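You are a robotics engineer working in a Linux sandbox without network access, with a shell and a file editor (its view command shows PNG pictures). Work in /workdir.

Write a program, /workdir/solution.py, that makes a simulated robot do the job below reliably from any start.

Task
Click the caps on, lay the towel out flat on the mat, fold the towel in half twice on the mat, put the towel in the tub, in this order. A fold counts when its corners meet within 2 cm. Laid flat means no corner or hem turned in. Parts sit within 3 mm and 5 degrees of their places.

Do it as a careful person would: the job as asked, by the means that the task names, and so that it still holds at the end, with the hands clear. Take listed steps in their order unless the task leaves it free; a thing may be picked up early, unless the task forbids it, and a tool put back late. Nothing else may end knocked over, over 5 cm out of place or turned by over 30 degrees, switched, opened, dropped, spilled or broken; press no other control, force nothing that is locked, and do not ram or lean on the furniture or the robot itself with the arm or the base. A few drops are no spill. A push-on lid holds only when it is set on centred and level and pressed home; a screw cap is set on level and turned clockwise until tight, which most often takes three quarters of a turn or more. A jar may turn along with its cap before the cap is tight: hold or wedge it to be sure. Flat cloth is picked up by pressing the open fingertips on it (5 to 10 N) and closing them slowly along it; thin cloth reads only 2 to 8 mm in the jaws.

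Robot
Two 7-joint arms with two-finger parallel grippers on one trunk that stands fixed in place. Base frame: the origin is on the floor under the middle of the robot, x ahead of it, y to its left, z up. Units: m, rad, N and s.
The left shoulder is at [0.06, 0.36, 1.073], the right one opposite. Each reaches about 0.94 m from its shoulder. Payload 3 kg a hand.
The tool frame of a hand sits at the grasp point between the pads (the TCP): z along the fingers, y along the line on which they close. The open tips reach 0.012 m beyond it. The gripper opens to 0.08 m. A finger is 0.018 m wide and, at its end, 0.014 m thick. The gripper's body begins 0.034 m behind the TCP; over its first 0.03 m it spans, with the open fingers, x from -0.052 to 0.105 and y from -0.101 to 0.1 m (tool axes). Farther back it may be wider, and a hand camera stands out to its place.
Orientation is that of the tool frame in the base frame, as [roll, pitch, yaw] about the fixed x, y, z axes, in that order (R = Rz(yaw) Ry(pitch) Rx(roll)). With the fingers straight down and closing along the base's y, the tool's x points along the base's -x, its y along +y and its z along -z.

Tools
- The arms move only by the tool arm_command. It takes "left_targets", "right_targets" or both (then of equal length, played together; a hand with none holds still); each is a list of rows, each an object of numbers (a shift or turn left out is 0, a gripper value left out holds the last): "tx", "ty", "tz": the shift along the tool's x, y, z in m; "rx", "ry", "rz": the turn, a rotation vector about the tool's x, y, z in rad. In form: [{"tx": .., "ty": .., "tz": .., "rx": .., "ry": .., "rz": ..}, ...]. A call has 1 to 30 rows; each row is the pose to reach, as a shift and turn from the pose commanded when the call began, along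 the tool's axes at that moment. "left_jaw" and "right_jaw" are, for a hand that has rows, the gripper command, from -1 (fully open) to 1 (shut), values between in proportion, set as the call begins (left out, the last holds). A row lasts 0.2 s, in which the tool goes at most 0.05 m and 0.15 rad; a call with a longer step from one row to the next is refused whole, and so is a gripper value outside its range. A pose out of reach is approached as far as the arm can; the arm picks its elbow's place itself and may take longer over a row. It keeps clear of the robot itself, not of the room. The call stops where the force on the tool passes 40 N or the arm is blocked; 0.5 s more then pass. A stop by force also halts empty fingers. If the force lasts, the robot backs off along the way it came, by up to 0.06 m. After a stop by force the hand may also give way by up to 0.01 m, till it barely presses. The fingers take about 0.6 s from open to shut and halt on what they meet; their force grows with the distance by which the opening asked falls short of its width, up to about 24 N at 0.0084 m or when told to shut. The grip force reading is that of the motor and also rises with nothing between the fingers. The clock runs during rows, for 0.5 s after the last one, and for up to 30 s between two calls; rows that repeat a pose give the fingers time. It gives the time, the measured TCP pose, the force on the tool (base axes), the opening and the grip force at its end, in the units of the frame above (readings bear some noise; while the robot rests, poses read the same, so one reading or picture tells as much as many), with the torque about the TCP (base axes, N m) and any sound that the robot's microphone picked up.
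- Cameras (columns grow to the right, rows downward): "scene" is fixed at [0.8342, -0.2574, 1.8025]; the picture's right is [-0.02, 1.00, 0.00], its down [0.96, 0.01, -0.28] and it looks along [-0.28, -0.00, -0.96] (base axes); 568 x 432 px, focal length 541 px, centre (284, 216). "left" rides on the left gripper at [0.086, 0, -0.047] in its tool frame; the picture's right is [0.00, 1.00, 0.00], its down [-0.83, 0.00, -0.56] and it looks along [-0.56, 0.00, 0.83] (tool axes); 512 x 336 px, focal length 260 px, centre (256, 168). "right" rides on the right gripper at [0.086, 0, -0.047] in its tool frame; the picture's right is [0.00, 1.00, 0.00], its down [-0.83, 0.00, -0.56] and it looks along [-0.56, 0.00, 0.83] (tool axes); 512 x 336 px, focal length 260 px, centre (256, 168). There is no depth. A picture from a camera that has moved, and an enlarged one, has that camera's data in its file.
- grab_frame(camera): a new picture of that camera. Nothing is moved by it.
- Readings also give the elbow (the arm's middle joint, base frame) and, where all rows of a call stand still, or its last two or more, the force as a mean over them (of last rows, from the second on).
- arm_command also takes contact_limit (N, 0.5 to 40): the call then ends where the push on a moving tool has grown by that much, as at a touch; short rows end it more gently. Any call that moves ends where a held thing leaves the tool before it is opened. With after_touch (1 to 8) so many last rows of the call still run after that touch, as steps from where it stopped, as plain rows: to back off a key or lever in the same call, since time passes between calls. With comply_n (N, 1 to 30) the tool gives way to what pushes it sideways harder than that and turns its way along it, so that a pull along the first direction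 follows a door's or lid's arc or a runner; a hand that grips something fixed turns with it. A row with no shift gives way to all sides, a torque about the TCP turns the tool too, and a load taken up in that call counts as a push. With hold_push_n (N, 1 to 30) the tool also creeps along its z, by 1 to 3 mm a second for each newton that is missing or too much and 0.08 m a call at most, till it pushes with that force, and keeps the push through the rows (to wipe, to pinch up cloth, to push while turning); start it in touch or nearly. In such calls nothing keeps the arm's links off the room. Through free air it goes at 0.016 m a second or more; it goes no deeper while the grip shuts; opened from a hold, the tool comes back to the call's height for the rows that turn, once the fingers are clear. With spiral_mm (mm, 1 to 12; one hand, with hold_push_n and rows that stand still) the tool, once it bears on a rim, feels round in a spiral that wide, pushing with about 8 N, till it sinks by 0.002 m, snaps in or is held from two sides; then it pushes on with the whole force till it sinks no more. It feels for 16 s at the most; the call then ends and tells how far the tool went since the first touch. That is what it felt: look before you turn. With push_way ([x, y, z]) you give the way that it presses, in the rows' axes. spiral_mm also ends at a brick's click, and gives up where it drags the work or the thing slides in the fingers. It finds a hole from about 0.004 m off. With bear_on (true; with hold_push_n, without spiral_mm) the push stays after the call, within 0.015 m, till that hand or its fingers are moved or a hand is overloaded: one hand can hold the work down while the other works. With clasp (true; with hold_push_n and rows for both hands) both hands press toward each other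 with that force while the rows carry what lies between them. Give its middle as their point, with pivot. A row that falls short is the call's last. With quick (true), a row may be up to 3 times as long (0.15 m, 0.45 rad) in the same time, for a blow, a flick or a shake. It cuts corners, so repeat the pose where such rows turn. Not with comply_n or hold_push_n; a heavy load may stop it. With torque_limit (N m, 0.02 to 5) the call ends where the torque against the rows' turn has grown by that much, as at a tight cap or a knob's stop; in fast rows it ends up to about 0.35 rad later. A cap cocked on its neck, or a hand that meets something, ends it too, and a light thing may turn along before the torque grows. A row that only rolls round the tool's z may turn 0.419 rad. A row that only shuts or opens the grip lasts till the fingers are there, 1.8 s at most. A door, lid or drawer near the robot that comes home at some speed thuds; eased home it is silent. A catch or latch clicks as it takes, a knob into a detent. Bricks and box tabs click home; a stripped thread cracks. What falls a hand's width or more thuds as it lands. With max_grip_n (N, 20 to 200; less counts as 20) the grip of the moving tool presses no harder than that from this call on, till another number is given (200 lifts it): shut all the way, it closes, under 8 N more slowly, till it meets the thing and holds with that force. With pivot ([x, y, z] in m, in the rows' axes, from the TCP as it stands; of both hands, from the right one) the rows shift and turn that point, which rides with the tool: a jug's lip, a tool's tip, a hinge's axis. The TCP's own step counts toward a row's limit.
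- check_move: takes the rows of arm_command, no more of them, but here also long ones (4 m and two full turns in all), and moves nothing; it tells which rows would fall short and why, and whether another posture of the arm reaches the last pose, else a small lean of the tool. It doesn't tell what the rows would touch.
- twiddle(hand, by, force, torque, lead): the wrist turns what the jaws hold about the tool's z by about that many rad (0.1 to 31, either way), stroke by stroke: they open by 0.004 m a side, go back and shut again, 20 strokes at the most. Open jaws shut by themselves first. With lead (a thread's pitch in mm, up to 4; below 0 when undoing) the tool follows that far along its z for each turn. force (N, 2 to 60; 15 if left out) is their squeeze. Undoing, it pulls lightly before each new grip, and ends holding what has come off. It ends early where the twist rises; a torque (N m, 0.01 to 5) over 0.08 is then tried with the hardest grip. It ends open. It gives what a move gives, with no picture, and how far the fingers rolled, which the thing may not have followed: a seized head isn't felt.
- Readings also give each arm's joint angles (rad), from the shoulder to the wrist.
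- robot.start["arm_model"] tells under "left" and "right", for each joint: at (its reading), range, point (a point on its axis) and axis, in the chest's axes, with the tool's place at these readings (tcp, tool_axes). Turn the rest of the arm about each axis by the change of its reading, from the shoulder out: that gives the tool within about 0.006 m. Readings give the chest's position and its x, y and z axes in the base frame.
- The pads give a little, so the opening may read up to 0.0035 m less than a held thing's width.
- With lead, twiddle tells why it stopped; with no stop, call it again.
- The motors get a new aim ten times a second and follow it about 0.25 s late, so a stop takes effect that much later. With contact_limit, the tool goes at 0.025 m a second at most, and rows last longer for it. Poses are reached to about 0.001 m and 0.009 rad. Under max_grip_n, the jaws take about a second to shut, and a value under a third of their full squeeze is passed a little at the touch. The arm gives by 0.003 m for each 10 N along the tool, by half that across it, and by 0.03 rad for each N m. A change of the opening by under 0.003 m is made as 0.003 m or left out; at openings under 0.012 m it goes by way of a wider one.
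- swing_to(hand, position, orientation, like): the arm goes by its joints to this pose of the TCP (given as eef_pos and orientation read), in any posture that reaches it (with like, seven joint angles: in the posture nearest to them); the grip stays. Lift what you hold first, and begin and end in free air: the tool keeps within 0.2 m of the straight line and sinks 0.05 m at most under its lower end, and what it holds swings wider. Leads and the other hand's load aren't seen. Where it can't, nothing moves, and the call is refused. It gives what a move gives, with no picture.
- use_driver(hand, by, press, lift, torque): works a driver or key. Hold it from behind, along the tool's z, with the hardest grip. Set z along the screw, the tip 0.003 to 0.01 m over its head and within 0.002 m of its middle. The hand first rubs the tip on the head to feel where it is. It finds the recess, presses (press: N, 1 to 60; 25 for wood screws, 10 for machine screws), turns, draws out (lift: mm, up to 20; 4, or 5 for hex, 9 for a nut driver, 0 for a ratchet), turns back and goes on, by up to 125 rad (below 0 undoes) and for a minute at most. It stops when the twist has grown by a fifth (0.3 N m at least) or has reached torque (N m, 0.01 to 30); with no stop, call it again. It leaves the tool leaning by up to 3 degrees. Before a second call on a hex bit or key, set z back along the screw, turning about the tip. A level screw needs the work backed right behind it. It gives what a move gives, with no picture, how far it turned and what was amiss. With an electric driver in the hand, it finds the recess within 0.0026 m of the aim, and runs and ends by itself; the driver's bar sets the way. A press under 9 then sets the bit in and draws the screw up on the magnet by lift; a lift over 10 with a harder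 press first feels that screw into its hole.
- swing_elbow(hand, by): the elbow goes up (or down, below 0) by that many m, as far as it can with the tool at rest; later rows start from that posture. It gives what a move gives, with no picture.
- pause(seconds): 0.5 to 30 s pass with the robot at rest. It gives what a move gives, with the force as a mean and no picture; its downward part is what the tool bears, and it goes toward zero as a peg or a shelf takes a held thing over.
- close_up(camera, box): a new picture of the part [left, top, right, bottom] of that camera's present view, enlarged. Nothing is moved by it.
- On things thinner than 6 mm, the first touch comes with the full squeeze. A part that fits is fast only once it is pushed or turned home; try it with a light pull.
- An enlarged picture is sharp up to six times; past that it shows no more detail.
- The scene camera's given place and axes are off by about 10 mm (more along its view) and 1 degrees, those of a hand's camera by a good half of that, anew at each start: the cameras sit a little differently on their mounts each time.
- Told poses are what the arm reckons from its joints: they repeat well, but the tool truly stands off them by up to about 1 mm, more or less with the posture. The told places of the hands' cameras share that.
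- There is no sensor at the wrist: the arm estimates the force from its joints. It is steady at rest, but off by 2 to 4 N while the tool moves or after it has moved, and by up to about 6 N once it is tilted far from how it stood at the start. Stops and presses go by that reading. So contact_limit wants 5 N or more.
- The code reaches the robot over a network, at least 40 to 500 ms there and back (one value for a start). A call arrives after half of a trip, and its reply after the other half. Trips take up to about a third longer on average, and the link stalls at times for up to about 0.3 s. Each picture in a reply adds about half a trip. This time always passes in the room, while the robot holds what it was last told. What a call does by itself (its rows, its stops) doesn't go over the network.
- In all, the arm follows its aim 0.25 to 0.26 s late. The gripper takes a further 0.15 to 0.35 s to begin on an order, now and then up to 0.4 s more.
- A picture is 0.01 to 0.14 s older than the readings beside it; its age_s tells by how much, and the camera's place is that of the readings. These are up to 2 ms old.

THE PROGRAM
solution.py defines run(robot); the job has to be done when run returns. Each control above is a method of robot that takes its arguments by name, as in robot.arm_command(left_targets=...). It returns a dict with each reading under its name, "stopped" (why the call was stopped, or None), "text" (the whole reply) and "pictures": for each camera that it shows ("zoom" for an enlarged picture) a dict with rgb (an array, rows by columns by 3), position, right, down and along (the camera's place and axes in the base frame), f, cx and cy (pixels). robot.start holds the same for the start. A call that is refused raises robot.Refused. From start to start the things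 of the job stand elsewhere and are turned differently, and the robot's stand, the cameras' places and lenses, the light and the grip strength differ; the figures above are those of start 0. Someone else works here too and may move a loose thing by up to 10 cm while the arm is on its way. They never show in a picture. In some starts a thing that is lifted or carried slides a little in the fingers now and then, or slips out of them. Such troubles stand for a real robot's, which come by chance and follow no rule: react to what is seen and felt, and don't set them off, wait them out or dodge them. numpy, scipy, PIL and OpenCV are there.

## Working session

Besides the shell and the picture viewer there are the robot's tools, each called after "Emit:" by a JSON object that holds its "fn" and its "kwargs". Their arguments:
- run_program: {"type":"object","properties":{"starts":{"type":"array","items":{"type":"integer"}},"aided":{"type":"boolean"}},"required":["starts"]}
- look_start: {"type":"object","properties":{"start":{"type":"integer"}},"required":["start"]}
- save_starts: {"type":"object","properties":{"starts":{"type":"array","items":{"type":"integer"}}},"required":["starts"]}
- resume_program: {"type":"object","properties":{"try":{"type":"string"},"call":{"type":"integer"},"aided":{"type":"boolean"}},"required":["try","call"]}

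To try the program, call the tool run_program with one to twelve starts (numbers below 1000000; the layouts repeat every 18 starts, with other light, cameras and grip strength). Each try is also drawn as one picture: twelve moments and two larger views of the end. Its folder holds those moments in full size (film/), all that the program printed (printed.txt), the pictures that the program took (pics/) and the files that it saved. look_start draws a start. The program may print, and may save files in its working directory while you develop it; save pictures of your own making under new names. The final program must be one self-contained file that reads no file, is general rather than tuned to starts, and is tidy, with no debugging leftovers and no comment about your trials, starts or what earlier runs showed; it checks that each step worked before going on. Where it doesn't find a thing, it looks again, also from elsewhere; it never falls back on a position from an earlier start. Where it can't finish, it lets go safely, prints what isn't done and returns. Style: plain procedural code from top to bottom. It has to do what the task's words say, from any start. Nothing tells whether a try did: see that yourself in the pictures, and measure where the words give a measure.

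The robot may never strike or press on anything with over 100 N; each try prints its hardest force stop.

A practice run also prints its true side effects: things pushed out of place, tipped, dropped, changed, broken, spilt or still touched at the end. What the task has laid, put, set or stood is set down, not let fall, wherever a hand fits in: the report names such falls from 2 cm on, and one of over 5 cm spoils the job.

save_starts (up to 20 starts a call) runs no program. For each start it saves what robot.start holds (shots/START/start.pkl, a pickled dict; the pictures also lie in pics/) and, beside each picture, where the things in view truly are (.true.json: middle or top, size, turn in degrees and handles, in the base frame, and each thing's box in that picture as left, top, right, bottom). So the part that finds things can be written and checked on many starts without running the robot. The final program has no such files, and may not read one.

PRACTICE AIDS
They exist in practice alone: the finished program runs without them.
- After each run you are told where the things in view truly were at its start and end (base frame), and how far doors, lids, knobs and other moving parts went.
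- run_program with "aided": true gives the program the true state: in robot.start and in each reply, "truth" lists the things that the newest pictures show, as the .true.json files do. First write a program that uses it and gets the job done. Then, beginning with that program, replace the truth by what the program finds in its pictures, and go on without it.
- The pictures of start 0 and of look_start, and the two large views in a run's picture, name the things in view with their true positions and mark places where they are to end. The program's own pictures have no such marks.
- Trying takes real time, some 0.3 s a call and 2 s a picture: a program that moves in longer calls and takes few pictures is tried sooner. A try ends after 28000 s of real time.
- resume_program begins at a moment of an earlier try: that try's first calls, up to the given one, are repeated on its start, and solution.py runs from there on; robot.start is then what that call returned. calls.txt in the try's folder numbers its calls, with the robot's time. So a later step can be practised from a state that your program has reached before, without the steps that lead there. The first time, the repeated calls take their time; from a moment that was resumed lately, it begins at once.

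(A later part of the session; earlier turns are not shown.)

```bash
cd /workdir && cat src/b_caps.py
```

```text
# ---------------------------------------------------------------- finding caps and ports

CAP_RADIUS = 0.010
CAP_HEIGHT = 0.017
PORT_TOP = 0.7875
CAP_HOLD = 0.757                # height of the TCP at a cap on the table
CAP_SEATED = 0.7925             # and with that cap home on its port
LEANS = (0.0, 0.2, -0.2, 0.35, -0.35, 0.5)
PORT_PLACES = 0.038 * np.array([-1.5, -0.5, 0.5, 1.5])
MANIFOLD = np.array([[-0.075, 0.075, -0.02, 0.02, 0.77],
                     *([place - 0.01, place + 0.01, -0.01, 0.01, 0.793] for place in PORT_PLACES)])


def yellow(view):
    """Where a picture shows the yellow of the caps or the brass of the ports."""
    r, g, b = channels(view)
    return (np.minimum(r, g) - b > 0.22 * np.maximum(r, g) + 4) & (g > 0.68 * r) & (g < 1.1 * r)


def disc_mean(image, radius, inner=0.0):
    """The mean of an image over a disc or ring (in cells) round each point."""
    span = np.arange(-int(radius), int(radius) + 1)
    distance = np.hypot(*np.meshgrid(span, span))
    kernel = np.float32((distance <= radius) & (distance >= inner))
    return cv2.filter2D(np.float32(image), -1, kernel / kernel.sum(), borderType=cv2.BORDER_CONSTANT)


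def cylinder_mask(view, xy, low, high, radius):
    """The pixels that an upright cylinder covers."""
    rim = xy + radius * toward(np.linspace(0, 2 * np.pi, 16, endpoint=False)).T
    pixels = project(view, np.vstack([np.c_[rim, [z] * 16] for z in (low, high)]))
    mask = np.zeros(view.rgb.shape[:2], np.uint8)
    return cv2.fillConvexPoly(mask, cv2.convexHull(np.int32(np.clip(pixels, -1e4, 1e4) * 8)), 1, shift=3) > 0


def find_bore(view, near, within=0.004):
    """The middle of an open port's dark bore near a point, or None."""
    cell, half = 0.00025, within + 0.008
    corner = near - half
    r, g, _ = channels(view)
    light = from_above(view, r + g, corner, (2 * half,) * 2, PORT_TOP, cell)
    core, rim = disc_mean(light, 0.002 / cell), disc_mean(light, 0.0062 / cell, 0.0046 / cell)
    offsets = np.stack(np.indices(light.shape), -1) * cell - half
    darkness = np.where(np.linalg.norm(offsets, axis=-1) < within, core / (rim + 1), 9)
    best = np.unravel_index(darkness.argmin(), light.shape)
    if darkness[best] > 0.6 or core[best] == 0:
        return None
    middle = offsets[best]
    for _ in range(3):
        inside = np.linalg.norm(offsets - middle, axis=-1) < 0.0046
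        middle = offsets[inside & (light < 0.7 * core[best] + 0.3 * rim[best])].mean(0)
    return near + middle


def row_of_ports(spots):
    """The places of four evenly spaced ports that lie nearest to four spots."""
    return np.mean(spots, 0) + np.outer(PORT_PLACES, unit(PORT_PLACES @ spots))


def find_ports(view):
    """Find the manifold as an evenly spaced row of four yellow spots; tells which ports are open."""
    cell, corner = 0.001, W.mat + [-0.3, -0.42]
    spots = from_above(view, np.float32(yellow(view)), corner, (0.56, 0.5), PORT_TOP - 0.008, cell)
    score = cv2.GaussianBlur(disc_mean(spots, 9) - disc_mean(spots, 20, 14), (0, 0), 2)
    peaks = corner + cell * np.argwhere((score == cv2.dilate(score, np.ones((21, 21)))) & (score > 0.15))
    best, least = None, 0.006
    for a, b in itertools.combinations(peaks, 2):
        spots = peaks[np.linalg.norm(row_of_ports([a, a, b, b])[:, None] - peaks, axis=-1).argmin(1)]
        misfit = np.linalg.norm(row_of_ports(spots) - spots, axis=1).max()
        if "manifold" in W.things:
            misfit += min(0.002, 0.1 * np.linalg.norm(spots.mean(0) - W.things["manifold"][0])) - 0.002
        if misfit < least:
            best, least = spots, misfit
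    if best is None:
        return None
    bores = [find_bore(view, spot, 0.005) for spot in best]
    places = np.array([spot if bore is None else bore for spot, bore in zip(best, bores)])
    is_open = np.array([bore is not None for bore in bores])
    along = unit(PORT_PLACES @ places)
    middle = np.average(places - np.outer(PORT_PLACES, along), 0, 1 + 4 * is_open)
    W.things["manifold"] = (middle, heading(along), MANIFOLD)
    return is_open


def ports_now():
    middle, yaw, _ = W.things["manifold"]
    return middle + np.outer(PORT_PLACES, toward(yaw))


def find_caps(view, middle, reach, cell):
    """The loose caps within reach of a point: where a cap's foot and its top would both be yellow."""
    mask = yellow(view)
    for port in ports_now():
        mask &= ~cylinder_mask(view, port, 0.768, 0.793, 0.0115)
    if has_cap():
        tcp = measured("right")[0]
        mask &= ~cylinder_mask(view, tcp[:2], tcp[2] - 0.02, tcp[2] + 0.005, 0.018)
    corner, score = middle - reach - 0.014, 0.0
    for z in (TABLE + 0.001, TABLE + CAP_HEIGHT - 0.002):
        plane = from_above(view, np.float32(mask), corner, (2 * reach + 0.028,) * 2, z, cell)
        score += disc_mean(plane, 0.0095 / cell) - 0.2 * disc_mean(plane, 0.013 / cell, 0.011 / cell)
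    places = corner + cell * np.stack(np.indices(score.shape), -1)
    offsets = places - W.mat
    score[(abs(places - middle).max(-1) > reach) | (offsets[..., 0] > 0.2)
          | ((offsets[..., 0] > 0.135) & (abs(offsets[..., 1] + 0.27) < 0.06))] = 0
    caps = []
    while score.max() > 1.4:
        near = np.linalg.norm(places - places[np.unravel_index(score.argmax(), score.shape)], axis=-1)
        caps.append(places[(near < 0.004) & (score > score.max() - 0.03)].mean(0))
        score[near < 0.017] = 0
    return caps


# ---------------------------------------------------------------- capping

def survey():
    """Look over the right part of the bench; returns the open ports and the loose caps."""
    caps, is_open = [], None
    for offset, yaw, distance, slant in (((-0.03, -0.24), 0.0, 0.34, 0.2), ((-0.03, -0.26), -1.4, 0.33, 0.4),
                                         ((0.0, -0.12), 0.3, 0.4, 0.4)):
        travel("right", looking("right", W.mat + offset, yaw, distance, slant))
        view = look("right")
        if find_ports(view) is None:
            continue
        seen = find_ports(close_look("right", np.c_[ports_now(), [PORT_TOP] * 4], 20))
        is_open = is_open if seen is None else seen
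        caps += [xy for xy in find_caps(view, W.mat + [-0.05, -0.12], 0.3, 0.001)
                 if all(np.linalg.norm(xy - cap) > 0.012 for cap in caps)]
        if is_open is not None and len(caps) + has_cap() == is_open.sum():
            break
    if is_open is None:
        raise Unfinished("the manifold was not found")
    return list(ports_now()[is_open]), caps


def has_cap():
    return 0.015 < opening("right") < 0.023


def holding(hold, above=0.0):
    """The pose of the right hand for a hold on a cap: it leans about its closing line."""
    return pose_at(hold.xy - hold.shy * toward(hold.yaw), hold.z + 0.006 * abs(hold.lean) + above,
                   hold.yaw, hold.lean * toward(hold.yaw))


def holds_at(xy, z, others, shy=0.0):
    """For each lean, the roomiest hold on a cap among others; `shy` keeps the pads back from its middle."""
    post = np.array([[-0.008, 0.008, -0.008, 0.008, TABLE + CAP_HEIGHT if z < 0.77 else 0.793]])
    things = [(other, 0.0, post) for other in others if np.linalg.norm(other - xy) > 0.01]
    if z < 0.77:
        things.append(W.things["manifold"])
    best = []
    for lean in LEANS:
        options = []
        for tuck in (0.0, 0.1, 0.2):
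            holds = [SimpleNamespace(xy=xy, z=z, shy=shy, lean=lean, yaw=yaw, tuck=tuck)
                     for yaw in np.arange(-2.9, 3.0, 0.125)]
            for hold, space in zip(holds, room("right", [holding(hold) for hold in holds], 0.034, things, tuck)):
                hold.merit = min(space, 0.012) - 0.0005 * abs(hold.yaw) - 0.004 * abs(lean) - 0.007 * tuck
            options += holds
        best.append(max(options, key=lambda hold: hold.merit))
    return best


def go_over(hold, above, gap=None):
    travel("right", holding(hold), gap, 0.825, hold.tuck, above)


def take_cap(hold):
    """Look at a cap from close by and grip it; tells whether it is in the fingers."""
    go_over(hold, 0.06, 0.034)
    seen = find_caps(close_look("right", [[*hold.xy, 0.75]], 70), hold.xy, 0.005, 0.00025)
    say('seen', [xy - hold.xy for xy in seen])
    if not seen or abs(seen[0] - hold.xy).max() > 0.0045:
        return False
    hold.xy = seen[0]
    if not move({"right": [holding(hold, 0.04), holding(hold)]}, step=0.005, contact_limit=8):
        stand(["right"], gap=0.0, max_grip_n=200)
    show('took', 'right')
    move({"right": holding(hold, 0.06)}, step=0.025, gaps=None if has_cap() else {"right": 0.034})
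    return has_cap()


def let_go_of_cap():
    stand(["right"], gap=0.03)
    move({"right": raised(pose_of("right"), 0.04)})


def set_cap_down(taken, caps):
    """Stand the cap that is in the fingers on a free place of the mat."""
    spots = [W.mat + (x, y) for x in (0.0, -0.08, 0.06) for y in (-0.08, -0.03, 0.02)]
    spot = max(spots, key=lambda xy: min(0.14, *np.linalg.norm(np.array([*caps, *ports_now()]) - xy, axis=1)))
    hold = holds_at(spot, taken.z, caps)[LEANS.index(taken.lean)]
    go_over(hold, 0.02)
    move({"right": holding(hold, -0.003)}, step=0.002, contact_limit=5)
    let_go_of_cap()


def press_down(**options):
    stand(["right"], 10, hold_push_n=26, push_way=(-measured("right")[1][2]).tolist(), **options)
    show('pressed %s %d' % (options, W.snaps), 'right')


def push_cap_on(hold):
    """Find the port's bore from close by, set the held cap on it and press until it snaps."""
    go_over(hold, 0.033)
    bore = find_bore(close_look("right", [[*hold.xy, PORT_TOP]], 45), hold.xy, 0.008)
    say('bore', None if bore is None else bore - hold.xy)
    if bore is None or not has_cap():
        return
    hold.xy, snaps = bore, W.snaps
    if move({"right": [holding(hold, 0.018), holding(hold, -0.008)]}, step=0.002, contact_limit=7):
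        show('touch %d' % W.snaps, 'right')
        if pose_of("right")[2] > holding(hold, 0.006)[2]:
            press_down(spiral_mm=4)
        if W.snaps == snaps and pose_of("right")[2] < holding(hold, 0.006)[2]:
            press_down()
    if W.snaps > snaps:
        let_go_of_cap()
    else:
        move({"right": holding(hold, 0.04)}, step=0.01)


def press_caps_home():
    """Press on every cap with shut fingertips."""
    for port in ports_now():
        hold = max(holds_at(port, 0.805, ports_now()), key=lambda hold: hold.merit)
        go_over(hold, 0.02, 0.0)
        if move({"right": holding(hold, -0.007)}, step=0.002, contact_limit=7):
            press_down()
        move({"right": holding(hold, 0.025)})


def cap_the_ports():
    taken = None
    park("left")
    for _ in range(16):
        ports, caps = survey()
        say('survey', len(ports), np.array(caps).round(3).tolist(), W.snaps, has_cap())
        if has_cap():
            set_cap_down(taken, caps)
            continue
        if not ports or not caps:
            break
        sets = holds_at(min(ports, key=lambda xy: xy[1]), CAP_SEATED, ports_now())
        enough = min(0.003, max(hold.merit for hold in sets) - 0.002)
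        pairs = [pair for cap in caps for pair in zip(holds_at(cap, CAP_HOLD, caps), sets)]
        taken, seat = max(pairs, key=lambda pair: min(pair[0].merit, pair[1].merit) + 0.1 * pair[0].merit)
        hemmed_in = [cap for cap in caps if abs(cap - W.mat).max() > 0.13]
        if not hemmed_in or (taken.merit > 0.002 and seat.merit > enough):
            say('plan', taken, seat)
            if take_cap(taken):
                push_cap_on(seat)
        else:
            taken = max((hold for cap in hemmed_in for shy in (0.0, 0.004)
                         for hold in holds_at(cap, CAP_HOLD + 0.004, caps, shy)), key=lambda hold: hold.merit)
            say('aside', taken)
            if take_cap(taken):
                set_cap_down(taken, caps)
    if ports:
        raise Unfinished(f"{len(ports)} of the ports have no cap")
    if W.snaps < len(PORT_PLACES):
        press_caps_home()
```

```bash
cd /workdir && sed -n 1,330p src/c_cloth.py
```

```text
# ---------------------------------------------------------------- seeing the towel and the tub

CELL = 0.001
TUB_RIM = 0.79
TUB = np.array([[-0.1, 0.1, -0.1, -0.094, TUB_RIM], [-0.1, 0.1, 0.094, 0.1, TUB_RIM],
                [-0.1, -0.094, -0.1, 0.1, TUB_RIM], [0.094, 0.1, -0.1, 0.1, TUB_RIM]])


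def red(view):
    """Where a picture shows the red of the towel."""
    r, g, b = channels(view)
    return (r - g > 0.28 * r + 4) & (g - b < 0.3 * (r - b) + 4)


def unhidden(view):
    """The pixels of a picture taken just now that no arm hides."""
    free = np.ones(view.rgb.shape[:2], np.uint8)
    for side in SIDES:
        centres, radii = arm_balls(side, joints_of(side)[None], opening(side))
        own = slice(-6, None) if side == view.camera else slice(None)
        for centre, radius in zip(centres[0, own], radii[own]):
            depth = (centre - view.eye) @ view.axes[:, 2]
            if depth > radius + 0.01:
                size = view.f * (radius * 1.3 + (0.003 if side == view.camera else 0.012)) / depth
                cv2.circle(free, np.int32(project(view, centre)), int(size), 0, -1)
    return free


def bench_map(view, mask, z=MAT_TOP + 0.002):
    """A mask laid onto the bench: 1 where it holds, -1 where it does not, 0 where the bench is not seen."""
    plane = from_above(view, np.float32(mask * 2.0 - 1) * unhidden(view), W.mat + [-0.3, -0.3], (0.62, 0.86), z, CELL)
    return np.sign(plane)


def towel_in(maps, near=None):
    """The outline (anticlockwise) of the towel, or of its part near a point, in maps of the bench, and whether all of it was seen."""
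    cloth = np.uint8((np.max(maps, 0) > 0) & (np.min(maps, 0) >= 0))
    cloth[515:, :220] = 0       # the filter bell is red as well
    found = contours_of(cv2.morphologyEx(cloth, cv2.MORPH_OPEN, np.ones((3, 3))), 3000 if near is None else 300)
    if not found:
        return None, False
    if near is not None:
        found.sort(key=lambda cells: np.linalg.norm(W.mat - 0.3 + cells[:, ::-1] * CELL - near, axis=1).min())
    unseen = cv2.dilate(np.uint8(~np.any(maps, 0)), np.ones((7, 7)))
    ring = np.vstack([found[0], found[0][:1]])[:, ::-1] * CELL
    way = np.r_[0, np.cumsum(np.linalg.norm(np.diff(ring, axis=0), axis=1))]
    ring = np.stack([np.interp(np.arange(0, way[-1], CELL), way, column) for column in ring.T], 1)
    if cv2.contourArea(np.float32(ring), True) < 0:
        ring = ring[::-1]
    return W.mat + [-0.3, -0.3] + ring, not unseen[found[0][:, 1], found[0][:, 0]].any()


def corners_of(outline):
    """The points of an outline, each with its way inward and how much it is like a flat corner (0 to 1)."""
    count = len(outline)
    ahead, behind = (np.roll(outline, way * 22, 0) - outline for way in (-1, 1))
    angles = np.arctan2(ahead[:, 0] * behind[:, 1] - ahead[:, 1] * behind[:, 0], (ahead * behind).sum(1)) % (2 * np.pi)
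    corners = []
    for i in np.argsort(angles)[:np.sum(angles < 2.72)]:
        if all(abs(wrap(i - corner.index, count)) > 24 for corner in corners):
            (p, a, first), (q, b, second) = (line_through(outline[(i + way * np.arange(8, 45)) % count]) for way in (1, -1))
            blunt = np.hypot((outline[i] - p) @ left_of(a), (outline[i] - q) @ left_of(b))
            flaws = np.array([a @ b / 0.2, max(first, second) / 0.0028, blunt / 0.007])
            square = np.exp(-flaws @ flaws)
            inward = unit(a + b) if square > 0.2 else unit(ahead[i] + behind[i])
            corners.append(SimpleNamespace(index=i, xy=outline[i], inward=inward, angle=angles[i], square=square))
    return corners


def line_through(points):
    """The middle and the direction of a run of points, and how far they stray from that line."""
    middle = points.mean(0)
    along = np.linalg.svd(points - middle, full_matrices=False)[2][0]
    return middle, along * np.sign(along @ (points[-1] - points[0])), abs((points - middle) @ left_of(along)).max()


def frame_of(outline):
    """The four points where the straight sides of a roughly oblong outline would meet, anticlockwise."""
    box = cv2.boxPoints(cv2.minAreaRect(np.float32(outline))).astype(float)
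    box = box[np.argsort([heading(point - box.mean(0)) for point in box])]
    for reach in (0.02, 0.005):
        lines = []
        for a, b in zip(box, np.roll(box, -1, 0)):
            part = (outline - a) @ (b - a) / ((b - a) @ (b - a))
            near = (abs(part - 0.5) < 0.36) & (abs((outline - a) @ left_of(unit(b - a))) < reach)
            lines.append(line_through(outline[near] if near.sum() > 20 else np.array([a, b]))[:2])
        box = np.array([p + a * ((q - p) @ left_of(b)) / (a @ left_of(b)) for (p, a), (q, b) in zip(lines[-1:] + lines, lines)])
    return box


def area_of(outline):
    return cv2.contourArea(np.float32(outline))


def towel_view(side):
    """The map of the towel in a new picture of a hand's camera; a wide view also tells where the manifold is now."""
    view = look(side)
    W.view = view
    if side == "right" and view.eye[2] > TABLE + 0.25:
        find_ports(view)
    return bench_map(view, red(view))


def see_towel():
    """Look at the towel from two places or more, beginning where it was left; returns its outline."""
    maps = []
    for turn in range(8):
        held = holds_cloth("left")
        side = "left" if W.towel[1] > W.mat[1] + 0.25 and not held else "right"
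        aim = np.clip(W.towel + [0.02, 0.08 * (-1) ** turn], W.mat - [0.2, 0.15], W.mat + [0.15, 0.03 if held else 0.36])
        park(OTHER[side])
        travel(side, looking(side, aim, 0.0, 0.40 + 0.02 * (turn // 2), 0.3), 0.08)
        maps.append(towel_view(side))
        outline, whole = towel_in(maps)
        if outline is None:
            W.towel, maps = W.mat + [(0.1, 0.35), (0.0, 0.0), (-0.1, 0.3)][turn % 3], []
            continue
        W.towel = (outline.min(0) + outline.max(0)) / 2
        if held or len(maps) > (1 if whole else 3):
            return outline
    raise Unfinished("the towel was not found")


def tub_in(view):
    """The tub's middle and turn, from the outline that its rim and its base make in a picture, or None."""
    r, g, b = channels(view)
    for pixels in contours_of((b - r > 0.25 * b + 4) & (b - g > 0.12 * b), 2000):
        levels = np.stack([on_plane(view, pixels[::3], z) for z in (TUB_RIM, TABLE)])

        def misfit(x):
            return abs((levels - x[:2]) @ np.array([toward(x[2]), left_of(toward(x[2]))]).T).max(2).min(0) - 0.1

        middle, _, degrees = cv2.minAreaRect(np.float32(levels[0]))
        fit = least_squares(misfit, [*middle, np.radians(degrees)], loss="cauchy", f_scale=0.003)
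        if np.mean(abs(fit.fun) < 0.005) > 0.6:
            return fit.x[:2], wrap(fit.x[2], np.pi / 2)
    return None


def see_tub():
    """Look for the tub, first from where the left hand parks; returns how far it has moved."""
    for aim in (None, (-0.1, 0.35), (0.1, 0.35), (-0.1, 0.15)):
        if aim:
            travel("left", looking("left", W.mat + aim, -np.pi / 2, 0.45, 0.5))
        else:
            park("left")
        tub = tub_in(look("left"))
        if tub:
            before, W.things["tub"] = W.things.get("tub", tub)[0], (*tub, TUB)
            say('tub', tub[0] - W.mat, tub[1], [np.array(t['centre'][:2]) - W.mat for t in thing('tub') if 'centre' in t])
            park("left")
            return np.linalg.norm(tub[0] - before)
    raise Unfinished("the tub was not found")


# ---------------------------------------------------------------- handling cloth

TOWEL_SIDE = 0.29
DIAGONAL = 0.415
TOUCH = MAT_TOP + TIP + 0.0015  # height of the TCP with the fingertips on one layer of cloth
BITE = 0.017                    # how far from a corner's tip the fingers take it


def middle_yaw(side, xy):
    """The turn of the hand at a place that leaves the wrist as far to go either way."""
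    return heading(xy - SHOULDER[side][:2]) + 0.78 * INWARD[side]


def in_yaw_range(side, xy, yaw):
    """The same turn of the hand, as the angle that the wrist can make at a place."""
    return middle_yaw(side, xy) + wrap(yaw - middle_yaw(side, xy))


def holding_pose(side, xy, z, yaw, lean=(0.0, 0.0)):
    """A pose for a hand with cloth in it, turned and leaned as the arm needs to get there."""
    yaw = np.clip(yaw, middle_yaw(side, xy) - 2.45, middle_yaw(side, xy) + 2.45)
    return within_reach(side, pose_at(xy, z, yaw, lean))


def low_poses(side, xy, closing, turns, gap, shifts=((0.0, 0.0),), rise=0.0):
    """Poses with the fingertips on the cloth that close about along a direction and have room to shift, the best first."""
    poses, costs = [], []
    for turn, half, lean in itertools.product(turns, (0.5, -0.5), (0.0, 0.1, -0.1, 0.2, -0.2, 0.4, -0.4, 0.6, -0.6, -0.8)):
        yaw = in_yaw_range(side, xy, heading(closing) + turn + half * np.pi)
        poses.append(pose_at(xy - 0.004 * lean * toward(yaw), TOUCH + rise + 0.005 * abs(lean), yaw, lean * toward(yaw)))
        costs.append(0.012 * abs(turn) + 0.008 * abs(lean) + 0.001 * abs(yaw - middle_yaw(side, xy)))
    space = np.min([room(side, poses + pose_at(shift, 0), gap) for shift in shifts], 0)
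    best = []
    for i in np.argsort(costs - np.minimum(space, 0.006)):
        if space[i] > 0.001 and all(abs(poses[i][3] - pose[3]) > 0.1 for pose in best):
            best.append(poses[i])
    return best


def grips_at(side, corner, bite=BITE):
    """Ways to pinch a corner, the best first: a sharp one across its tip, any from its tip inward."""
    xy, grips = corner.xy + bite * corner.inward, []
    if corner.angle < 1.95:
        gap = min(0.08, 2 * (bite + 0.009) * np.tan(max(corner.angle, 1.4) / 2) + 0.01)
        grips += [SimpleNamespace(pose=pose, gap=gap, across=True, corner=corner)
                  for pose in low_poses(side, xy, left_of(corner.inward), (0.0, 0.2, -0.2, 0.4, -0.4), gap)]
    if not grips or corner.square < 0.2:
        grips += [SimpleNamespace(pose=pose, gap=2 * bite + 0.012, across=False, corner=corner)
                  for pose in low_poses(side, xy, corner.inward, (0.0, 0.35, -0.35, 0.7, -0.7), 2 * bite + 0.012)]
    return grips


def top_grips(side, corner):
    """Ways to pinch only the uppermost layer near a corner, the best first."""
    poses = low_poses(side, corner.xy + 0.05 * corner.inward, corner.inward, (0.0, 0.4, -0.4, 0.8, -0.8, 1.57), 0.048, rise=0.004)
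    return [SimpleNamespace(pose=pose, gap=0.048, across=False, corner=corner) for pose in poses]


def hem_grips(side, xy, along):
    """Ways to pinch up a ridge across a hem, the best first."""
    return [SimpleNamespace(pose=pose, gap=0.056, corner=None) for pose in low_poses(side, xy, along, (0.0,), 0.056)]


def touch_down(poses, force):
    """Lower the fingertips until they bear on what lies at poses ({side: pose}), and press with about that force."""
    for side, pose in poses.items():
        for limit in (5, 8):
            move({side: raised(pose, -0.008)}, step=0.003, contact_limit=limit)
            if pose_of(side)[2] < pose[2] + 0.0025:
                break
    move({side: raised(pose_of(side), -0.0003 * force) for side in poses})


def bear_down(poses, depth=0.0015):
    """Lower the fingertips a little below poses ({side: pose}); the arm's give makes the force."""
    move({side: raised(pose, 0.006) for side, pose in poses.items()}, step=0.01)
    move({side: raised(pose, -depth) for side, pose in poses.items()}, step=0.004)


def set_jaws(sides, gap, rows=2, **options):
    """Bring the fingers to an opening; a stop by force halts them, so they are told again."""
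    for _ in range(3):
        if not stand(sides, rows, gap, **options)["stopped"]:
            break


def pinch_ridges(grips, least=0.0025):
    """With the hands above their grips ({side: grip}), pinch up the flat cloth; tells whether all of them hold it."""
    for depth in (least, 0.0035, 0.0045):
        empty = {side: grip for side, grip in grips.items() if not holds_cloth(side)}
        if empty:
            move({side: raised(grip.pose, 0.02) for side, grip in empty.items()}, gaps={side: grip.gap for side, grip in empty.items()}, rest=2)
            bear_down({side: grip.pose for side, grip in empty.items()}, depth)
            set_jaws(empty, 0.0, max_grip_n=20)
            for side in empty: show('ridge %.1f' % (1000 * depth), side)
    return all(map(holds_cloth, grips))


def pinch(side, grip, tuck=0.0):
    """Press the open fingertips down at a corner or a hem and close them; tells whether they hold cloth."""
    corner = grip.corner
    travel(side, grip.pose, grip.gap, 0.86, tuck, 0.05)
    if corner is None:
        return pinch_ridges({side: grip})
    for deeper in (0.0, 0.004, 0.008):
        outline, _ = towel_in([towel_view(side)], corner.xy)
        if outline is None or np.linalg.norm(outline - corner.xy, axis=1).min() > 0.03:
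            return False
        shifts = [seen.xy - corner.xy for seen in corners_of(outline) if seen.inward @ corner.inward > 0.7]
        shift = min([shift for shift in shifts if np.linalg.norm(shift) < 0.025] or [np.zeros(2)], key=np.linalg.norm)
        aims = grip.pose + np.outer([1.0, 0.6, 0.3, 0.0], [*(shift + deeper * corner.inward), 0, 0, 0, 0])
        aim = aims[np.argmax(room(side, aims, grip.gap, tuck=tuck) > -0.002)]
        move({side: raised(aim, 0.012)}, gaps={side: grip.gap + 2.5 * deeper})
        if grip.across and deeper < 0.008:
            touch_down({side: aim}, 0)
            set_jaws([side], 0.0, 3, max_grip_n=20)
        else:
            touch_down({side: aim}, 6)
            stand([side], 3, 0.0, hold_push_n=7, push_way=(-measured(side)[1][2]).tolist(), max_grip_n=20)
        show('pinch %s %s %d lean%.1f' % ('X' if grip.across else 'R', (shift * 1000).round(), deeper * 1000, np.linalg.norm(aim[4:])), side)
        if opening(side) > 0.004:
            stand([side], 3, 0.0)
        if holds_cloth(side):
            grip.pose, W.twist[side] = aim, heading(corner.inward) - aim[3]
            W.at_tip[side] = np.linalg.norm(aim[:2] - corner.xy - shift) < 0.035
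            move({side: raised(aim, 0.006)})
            return True
        move({side: raised(grip.pose, 0.05)}, gaps={side: grip.gap})
    return False


def let_go(*sides):
    set_jaws(sides, 0.04)
    move({side: raised(pose_of(side), 0.04) for side in sides}, step=0.03)


def plan_hands(options, styles, ways_of):
    """One of each hand's grips, the elbows' tucks and the first style for which the arms have room, or None."""
    choices, resting = [], {side: joints_of(side) for side in SIDES}
    ranks = sorted(itertools.product(*(range(len(grips)) for grips in options.values())), key=sum)
    for choice, tucks in itertools.product(ranks, ({"left": 0.0, "right": 0.0}, {"left": 0.0, "right": 0.12})):
        grips = {side: options[side][i] for side, i in zip(options, choice)}
        starts = {side: posture(side, grip.pose, tucks[side])[0][0] for side, grip in grips.items()}
        if room_between({**resting, **starts})[0] > 0.005:
            choices.append((grips, tucks, starts))
        if len(choices) == 8:
            break
    for style in styles:
        for grips, tucks, starts in choices:
            if way_room(ways_of(grips, style), starts) > 0.001:
                return grips, tucks, style
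    return None


def go_above(grips, tucks, above=0.035):
    """Take the hands to just above their grips ({side: grip}), the left one first."""
    park("right")
    for side in SIDES:
        travel(side, grips[side].pose, grips[side].gap, 0.85, tucks[side], above)


def presses_at(side, xy, shift, across=None):
    """Ways to press on the cloth and shift it: with the fingers shut, or a little open across a line."""
    turns = (0.0, 0.4, -0.4, 0.8, -0.8, 1.2, -1.2, 1.57) if across is None else (0.0, 0.2, -0.2, 0.4, -0.4)
    return [SimpleNamespace(pose=pose, gap=0.0 if across is None else 0.016, shift=pose_at(shift, 0.0))
            for pose in low_poses(side, xy, (0.0, 1.0) if across is None else left_of(across), turns, 0.04, [(0.0, 0.0), shift])]


def stroke(options, depth):
    """Press with both hands, spread the fingers that are open and shift them; tells whether the hands could."""
    plan = plan_hands(options, [None], lambda grips, _: {side: [grip.pose, grip.pose + grip.shift] for side, grip in grips.items()})
    if plan is None:
        say('NO STROKE', [len(o) for o in options.values()])
```

```bash
cd /workdir && sed -n 330,630p src/c_cloth.py
```

```text
        say('NO STROKE', [len(o) for o in options.values()])
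        return False
    grips, tucks, _ = plan
    go_above(grips, tucks)
    bear_down({side: grip.pose for side, grip in grips.items()}, depth)
    if any(grip.gap for grip in grips.values()):
        set_jaws([side for side in SIDES if grips[side].gap], 0.04, max_grip_n=20)
    move({side: pose_of(side) + grips[side].shift for side in SIDES}, step=0.004)
    say('stroke', *['%s y%.1f l%.1f g%d s%d F%s' % (side[0], g.pose[3], np.linalg.norm(g.pose[4:]), 1000 * g.gap, 1000 * np.linalg.norm(g.shift), np.round(W.now[side + '_contact_force'])) for side, g in grips.items()])
    move({side: raised(pose_of(side), 0.05) for side in SIDES})
    return True


def carry(ways, **options):
    """Move hands that hold the towel; if that fails, put down what they still hold. Tells whether it worked."""
    stopped = move(ways, **options)
    if not stopped and all(map(holds_cloth, ways)):
        return True
    say('CARRY FAILED', stopped)
    for z in (None, 0.79):
        move({side: within_reach(side, pose_at(W.mat + [-0.05, 0.03 - 0.11 * INWARD[side]], z or max(pose_of(side)[2], 0.86),
                                               pose_of(side)[3])) for side in ways})
    let_go(*ways)
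    return False


def laying(first, last, length):
    """Points (xy, z, part of the way) on which a hand draws cloth that hangs by a length out on the bench."""
    return [(first + gone * (last - first), TOUCH + 0.008 + left * length, 1 - left)
            for gone, left in ((0.0, 1.0), (0.38, 0.7), (0.64, 0.35), (0.88, 0.05), (1.0, 0.0))]


# ---------------------------------------------------------------- spreading the towel

def lane():
    """How far to the left of the mat's middle the towel lies clear of the manifold and within the left hand's reach."""
    middle, yaw, _ = W.things["manifold"]
    edge = middle[1] + 0.075 * abs(np.sin(yaw)) + 0.02 * abs(np.cos(yaw))
    beyond = np.linalg.norm(W.mat + [0.13, 0.145] - SHOULDER["left"][:2]) - 0.85
    return float(np.clip(max(edge + 0.008 + TOWEL_SIDE / 2 - W.mat[1], beyond), 0.0, 0.033))


def one_hand_way(side, grip, first, last):
    """From a grip up till the towel hangs over `first` (to the fifth pose), and down onto the bench toward `last`."""
    pose, turn = grip.pose, wrap(heading(last - first) - heading(-grip.corner.inward))
    yaw = in_yaw_range(side, last, pose[3] + turn)
    steps = [(pose[:2] + 0.03 * unit(W.towel - pose[:2]), 0.82, pose[3]), (W.towel, 1.0, (pose[3] + yaw) / 2),
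             (W.towel, 1.16, yaw), (first, 1.16, yaw)] + [(xy, z, yaw) for xy, z, _ in laying(first, last, 0.38)]
    return [pose] + [holding_pose(side, *step) for step in steps]


def hang_by_one(corners, grips_of):
    """Hang the towel from the first corner that can be had and draw it out; the left hand keeps its hold."""
    lines = W.mat + [((-0.14, -0.09), (0.12, 0.27)), ((-0.12, -0.02), (0.13, 0.33)), ((-0.02, -0.03), (0.12, 0.38)),
                     ((0.12, 0.28), (-0.14, -0.07))]
    for corner, side in itertools.product(corners, SIDES):
        park(OTHER[side])
        grips = sorted(grips_of(side, corner)[:6], key=lambda grip: np.cos(grip.pose[3] - heading(corner.inward)) < 0)
        for line, grip in itertools.product(lines, grips):
            way = one_hand_way(side, grip, *line)
            if way_room({side: way}, {side: posture(side, grip.pose)[0][0]}) > 0.001:
                snap('one', W.view, None, [corner.xy])
                if not pinch(side, grip):
                    break
                if carry({side: way[1:5]}, rest=3) and carry({side: way[5:]}, step=0.035):
                    W.towel = line.mean(0)
                    if side == "right" or line[1, 1] < line[0, 1]:
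                        let_go(side)
                return


def two_hand_ways(grips, style, span=None):
    """From two grips up till the towel hangs between the hands (to the fifth pose), and down onto the mat."""
    left, right = (grips[side].pose[:2] for side in SIDES)
    angle, middle, ways = wrap(heading(left - right) - np.pi / 2), (left + right) / 2, {}
    first, last = (W.mat + [x, style.y] for x in style.x)
    top, span = TOUCH + style.length + 0.04, span or np.linalg.norm(left - right) + style.slack
    for side, grip in grips.items():
        out, squared = -INWARD[side], grip.pose[3] - angle
        hanging = squared + wrap(np.pi / 2 - squared, np.pi)
        hung, turn = hanging, style.back * (squared - hanging)
        if style.turned:        # a hem hangs straight where the corner's tip points the way that it is drawn
            twist = heading(grip.corner.inward) - grip.pose[3]
            hung += wrap(heading(first - last) - twist + wrap(twist, np.pi / 2) - hanging)
            turn = INWARD[side] * np.sign(first[0] - last[0]) * np.pi / 4
        steps = [(middle, 0.81, 0.0, 0), *((middle + part * (W.mat + [0.0, style.y] - middle), z, part, 1)
                                           for part, z in ((0.33, 0.95), (0.67, top), (1.0, top + 0.01)))]
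        steps = [(xy + out * (np.linalg.norm(left - right) / 2 - style.slack) * toward(np.pi / 2 + angle * (1 - part)), z,
                  grip.pose[3] + part * (hanging - grip.pose[3]), (0, -out * style.lean * leaning))
                 for xy, z, part, leaning in steps]
        steps += [(xy + [0, out * (span - style.turned * (0.019 - 0.012 * part ** 3)) / 2], z, hung + part ** 3 * turn, (0, -out * style.lean * (1 - part)))
                  for xy, z, part in [(first, top, 0.0)] + laying(first, last, style.length)]
        ways[side] = [grip.pose] + [holding_pose(side, *step) for step in steps]
    return ways


def doubling_styles(length):
    """Ways to draw the towel onto the mat when it hangs doubled, by some length."""
    return [SimpleNamespace(x=x, y=y, lean=lean, turned=False, back=0, length=length, slack=0.0)
            for x, y in (((-0.1, 0.14), 0.08), ((-0.12, 0.11), 0.07), ((-0.12, 0.12), 0.1), ((-0.12, 0.11), 0.05))
            for lean in (0.0, 0.45)]


def hem_styles(trails_near):
    """Ways to draw the towel onto the mat when it hangs by a hem, first those that keep the same face up."""
    away, back = [(-0.19, 0.13), (-0.2, 0.12), (-0.17, 0.125)], [(0.165, -0.155), (0.18, -0.138), (0.13, -0.165)]
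    same, flipped = (away, back) if trails_near else (back, away)
    return [SimpleNamespace(x=x, y=lane(), lean=lean, turned=turned, back=back, length=0.265, slack=0.01)
            for xs, turned, back in ((same, True, 1), (flipped, False, -1)) for x in xs for lean in (0.0, 0.45)]


def apart(poses):
    return np.linalg.norm(poses["left"][:3] - poses["right"][:3])


def stretch():
    """Draw the hands apart until the hem between them is taut."""
    for limit in (5, 6, 7):
        here = {side: pose_of(side) for side in SIDES}
        if apart(here) < 0.273:
            more = (0.3 - apart(here)) * unit(here["left"][:2] - here["right"][:2])
            move({side: here[side] - [*(INWARD[side] * more / 2), 0, 0, 0, 0] for side in SIDES}, step=0.004, contact_limit=limit)


def hem_pairs(outline, corners):
    """Pairs of corners (for the left and the right hand) at the ends of a hem, the best first."""
    pairs = []
    for a, b in itertools.product([held_corner(outline)] if holds_cloth("left") else corners, corners):
        span, angle = np.linalg.norm(a.xy - b.xy), abs(wrap(heading(a.xy - b.xy) - np.pi / 2))
        off = (outline - b.xy) @ left_of(unit(a.xy - b.xy))
        bulge, blunt = min(off.max(), -off.min()), max(a.angle, 1.7) + max(b.angle, 1.7) - 3.4
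        if 0.24 < span < 0.315 and bulge < 0.03 and blunt < 0.9 and angle < 2.0:
            merit = a.square + b.square - 12 * abs(span - 0.285) - 30 * bulge - blunt - 0.4 * angle
            pairs.append(SimpleNamespace(left=a, right=b, merit=merit, trails_near=off.mean() > 0))
    return sorted(pairs, key=lambda pair: -pair.merit)


def held_corner(outline):
    held = pose_of("left")[:2]
    inward = unit(outline.mean(0) - held)
    return SimpleNamespace(xy=held - BITE * inward, inward=inward, angle=1.0, square=0.5)


def beside_corner(outline, corner):
    """Grips for the right hand on the far hem beside a corner: hung from there, the upper layer ends in a free corner."""
    along = unit(corner.inward - left_of(corner.inward))
    for reach, inset in itertools.product((0.075, 0.065, 0.055), (0.02, 0.026)):
        xy = corner.xy + reach * along + inset * left_of(along)
        if min(cv2.pointPolygonTest(np.float32(outline), tuple(xy + way * 0.032 * along), True) for way in (-1, 1)) > 0.007:
            return hem_grips("right", xy, along)
    return []


def hang_by_two(options, styles, by_hem):
    """Hang the towel from one of each hand's grips and draw it down onto the mat; tells whether the hands could try.

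    Unless it hangs by a hem, the left hand keeps its hold.
    """
    if holds_cloth("left"):
        pose = pose_of("left")
        options["left"] = [SimpleNamespace(pose=pose, corner=SimpleNamespace(inward=toward(pose[3] + W.twist["left"])))]
    plan = plan_hands(options, styles, two_hand_ways)
    say('pair', [len(o) for o in options.values()], plan and ([g.pose[3] for g in plan[0].values()], plan[1]['right'], plan[2]))
    if plan is None:
        return False
    grips, tucks, style = plan
    snap('two', W.view, None, [g.pose[:2] for g in grips.values()])
    park("right")
    if not ((holds_cloth("left") or pinch("left", grips["left"])) and pinch("right", grips["right"], tucks["right"])):
        return True
    W.towel, W.leading = W.mat + [0.0, style.y], int(style.x[1] > 0)
    if not carry({side: way[1:5] for side, way in two_hand_ways(grips, style).items()}):
        return True
    if by_hem and all(W.at_tip.values()):
        stretch()
    span, options = apart({side: pose_of(side) for side in SIDES}) - 0.002, []
    say('hang %.3f' % span)
    for style in [style] + styles:
        ways = {side: [pose_of(side)] + way[5:] for side, way in two_hand_ways(grips, style, span).items()}
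        options.append((min(way_room(ways, {side: joints_of(side) for side in SIDES}), 0.001), ways))
        if options[-1][0] == 0.001:
            break
    space, ways = max(options, key=lambda option: option[0])
    if space < 0.001 or len(options) > 1: say('lay', space, style)
    if carry({side: way[1] for side, way in ways.items()}, rest=3) and carry({side: way[2:] for side, way in ways.items()}, step=0.03):
        let_go(*(SIDES if by_hem else ["right"]))
    return True


def hang_by_hem(pair, grips_of):
    options = {"left": [] if holds_cloth("left") else grips_at("left", pair.left), "right": grips_of("right", pair.right)}
    return hang_by_two(options, hem_styles(pair.trails_near), True)


def named(frame):
    """The corners of an oblong, as {side: (near, far)}."""
    near_right, far_right, far_left, near_left = np.roll(frame, -np.argmin(frame.sum(1)), 0)
    return {"left": np.array([near_left, far_left]), "right": np.array([near_right, far_right])}


def draw_apart(outline, left, right, inward):
    """Flatten the two corners of a diagonal between spreading fingertips and draw them apart until it is taut.

    A corner whose tip might turn under is drawn inward by its entry in `inward`, and the other one the further out.
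    """
    line, options = unit(left - right), {}
    slack = max(DIAGONAL - np.linalg.norm(left - right), 0.0) / 2 + 0.002
    centring = np.clip((W.mat + [-0.01, lane()] - (left + right) / 2) @ line, -slack, slack)
    if max(inward):
        centring = (slack + max(inward)) * (1 if inward[1] > inward[0] else -1)
    for side, corner, out in (("left", left, line), ("right", right, -line)):
        tip, shift = outline[np.argmin(np.linalg.norm(outline - corner - 0.03 * out, axis=1))], centring * line + slack * out
        options[side] = presses_at(side, tip - 0.036 * out, shift, line) + presses_at(side, tip - 0.05 * out, shift)
    return stroke(options, 0.0015)


def flatness(outline):
    """An outline's corners and area, and how far its sides, corners and hems are from those of the flat towel."""
    ends = named(frame_of(outline))
    frame = np.stack([ends[side] for side in SIDES])
    sides = np.concatenate([np.linalg.norm(np.diff(frame, axis=axis), axis=-1).ravel() for axis in (0, 1)])
    ring = np.float32(frame.reshape(4, 2)[[0, 1, 3, 2]])
    say('SEEN %.3f' % (area_of(outline) / TOWEL_SIDE ** 2), (sides * 1000).round(), (np.linalg.norm(outline - frame[:, :, None], axis=-1).min(-1).ravel() * 1000).round(), 'bow %.1f' % (1000 * max(abs(cv2.pointPolygonTest(ring, point, True)) for point in outline[::4].tolist())))
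    return SimpleNamespace(frame=frame, cover=area_of(outline) / TOWEL_SIDE ** 2, sides=abs(sides - TOWEL_SIDE - 0.003).max(),
                           corners=np.linalg.norm(outline - frame[:, :, None], axis=-1).min(-1),
                           hems=max(abs(cv2.pointPolygonTest(ring, point, True)) for point in outline[::4].tolist()))


def smooth_out(outline):
    """Draw the diagonals of a spread towel taut in turn while that helps; returns its outline and whether it lies flat."""
    covers, k = [], None
    while True:
        seen = flatness(outline)
        frame, covers = seen.frame, covers + [seen.cover]
        if seen.cover < 0.9 or seen.sides > 0.04 or seen.corners.max() > 0.02 or abs(frame - W.mat).max() > 0.195:
            return outline, False
        snap('flat', W.view, outline, frame.reshape(-1, 2))
        if len(covers) > 2 and seen.cover > 0.99 and seen.sides < 0.011 and seen.corners.max() < 0.008 and seen.hems < 0.01:
            if abs(frame - W.mat).max() < 0.182:
                return outline, True
        inward = np.where(seen.corners > 0.008, seen.corners + 0.006, 0.0)
        if len(covers) < 3:
            inward[:, W.leading] = np.maximum(inward[:, W.leading], 0.007)
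        k = int(np.argmin(np.linalg.norm(frame[0] - frame[1, ::-1], axis=1))) if k is None else 1 - k
        stalled = len(covers) > 6 or (len(covers) > 4 and covers[-1] < covers[-3] + 0.012)
        if stalled or not draw_apart(outline, frame[0, k], frame[1, 1 - k], (inward[0, k], inward[1, 1 - k])):
            return outline, False
        outline = see_towel()


def spread_towel(last):
    """Lay the towel out flat on the mat; returns its corners.

    Hung by one corner and drawn out, it ends in the opposite one. Hung from there too and laid down doubled, it shows
    a third corner, and so it can be hung by a hem. `last` names the way in which it was last hung.
    """
    strays = holds = 0
    while W.now["t"] < W.patience:
        outline = see_towel()
        holds = holds + 1 if holds_cloth("left") else 0
        if not holds:
            outline, flat = smooth_out(outline)
            if flat:
                own('FLAT')
                return named(frame_of(outline))
        corners, held = corners_of(outline), pose_of("left")[:2]
        tail = max(corners, key=lambda corner: np.linalg.norm(corner.xy - held))
        diagonal = np.linalg.norm(tail.xy - held) > 0.335
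        if holds: say('tail', np.linalg.norm(tail.xy - held), tail.square, area_of(outline) / TOWEL_SIDE ** 2)
        hemmed = area_of(outline) > 0.62 * TOWEL_SIDE ** 2 or (holds and last != "one")
        if holds > 4:
            let_go("left")
        elif hemmed and any(hang_by_hem(pair, top_grips if last == "tips" else grips_at) for pair in hem_pairs(outline, corners)[:3]):
            last = last if holds_cloth("left") else "hem"
        elif not holds:
            start = W.mat + [0.12, 0.3] if last in ("one", "tips") else W.towel
            corners.sort(key=lambda corner: 0.2 * abs(corner.angle - 1.57) - corner.square - 4 * np.linalg.norm(corner.xy - start))
            hang_by_one(corners, top_grips if strays % 3 == 2 else grips_at)
            last = "one"
        elif diagonal and tail.square > 0.1 and hang_by_two({"right": beside_corner(outline, tail)}, doubling_styles(0.2), False):
            last = "aslant"
        elif last == "one" and hang_by_two({"right": grips_at("right", tail)}, doubling_styles(0.235), False):
            last, strays = "tips", strays + (not diagonal)
            if not diagonal:
                let_go("left")
        else:
            snap('letgo', W.view, outline)
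            let_go("left")
        say('did', last)
    raise Unfinished("the towel does not lie flat")


def shake_out():
    """Undo folds: hang the towel from its uppermost layer, near the corner where the hems lie."""
    outline = see_towel()
    if area_of(outline) < 0.62 * TOWEL_SIDE ** 2:
        hang_by_one(sorted(corners_of(outline), key=lambda corner: corner.xy.sum()), top_grips)
```

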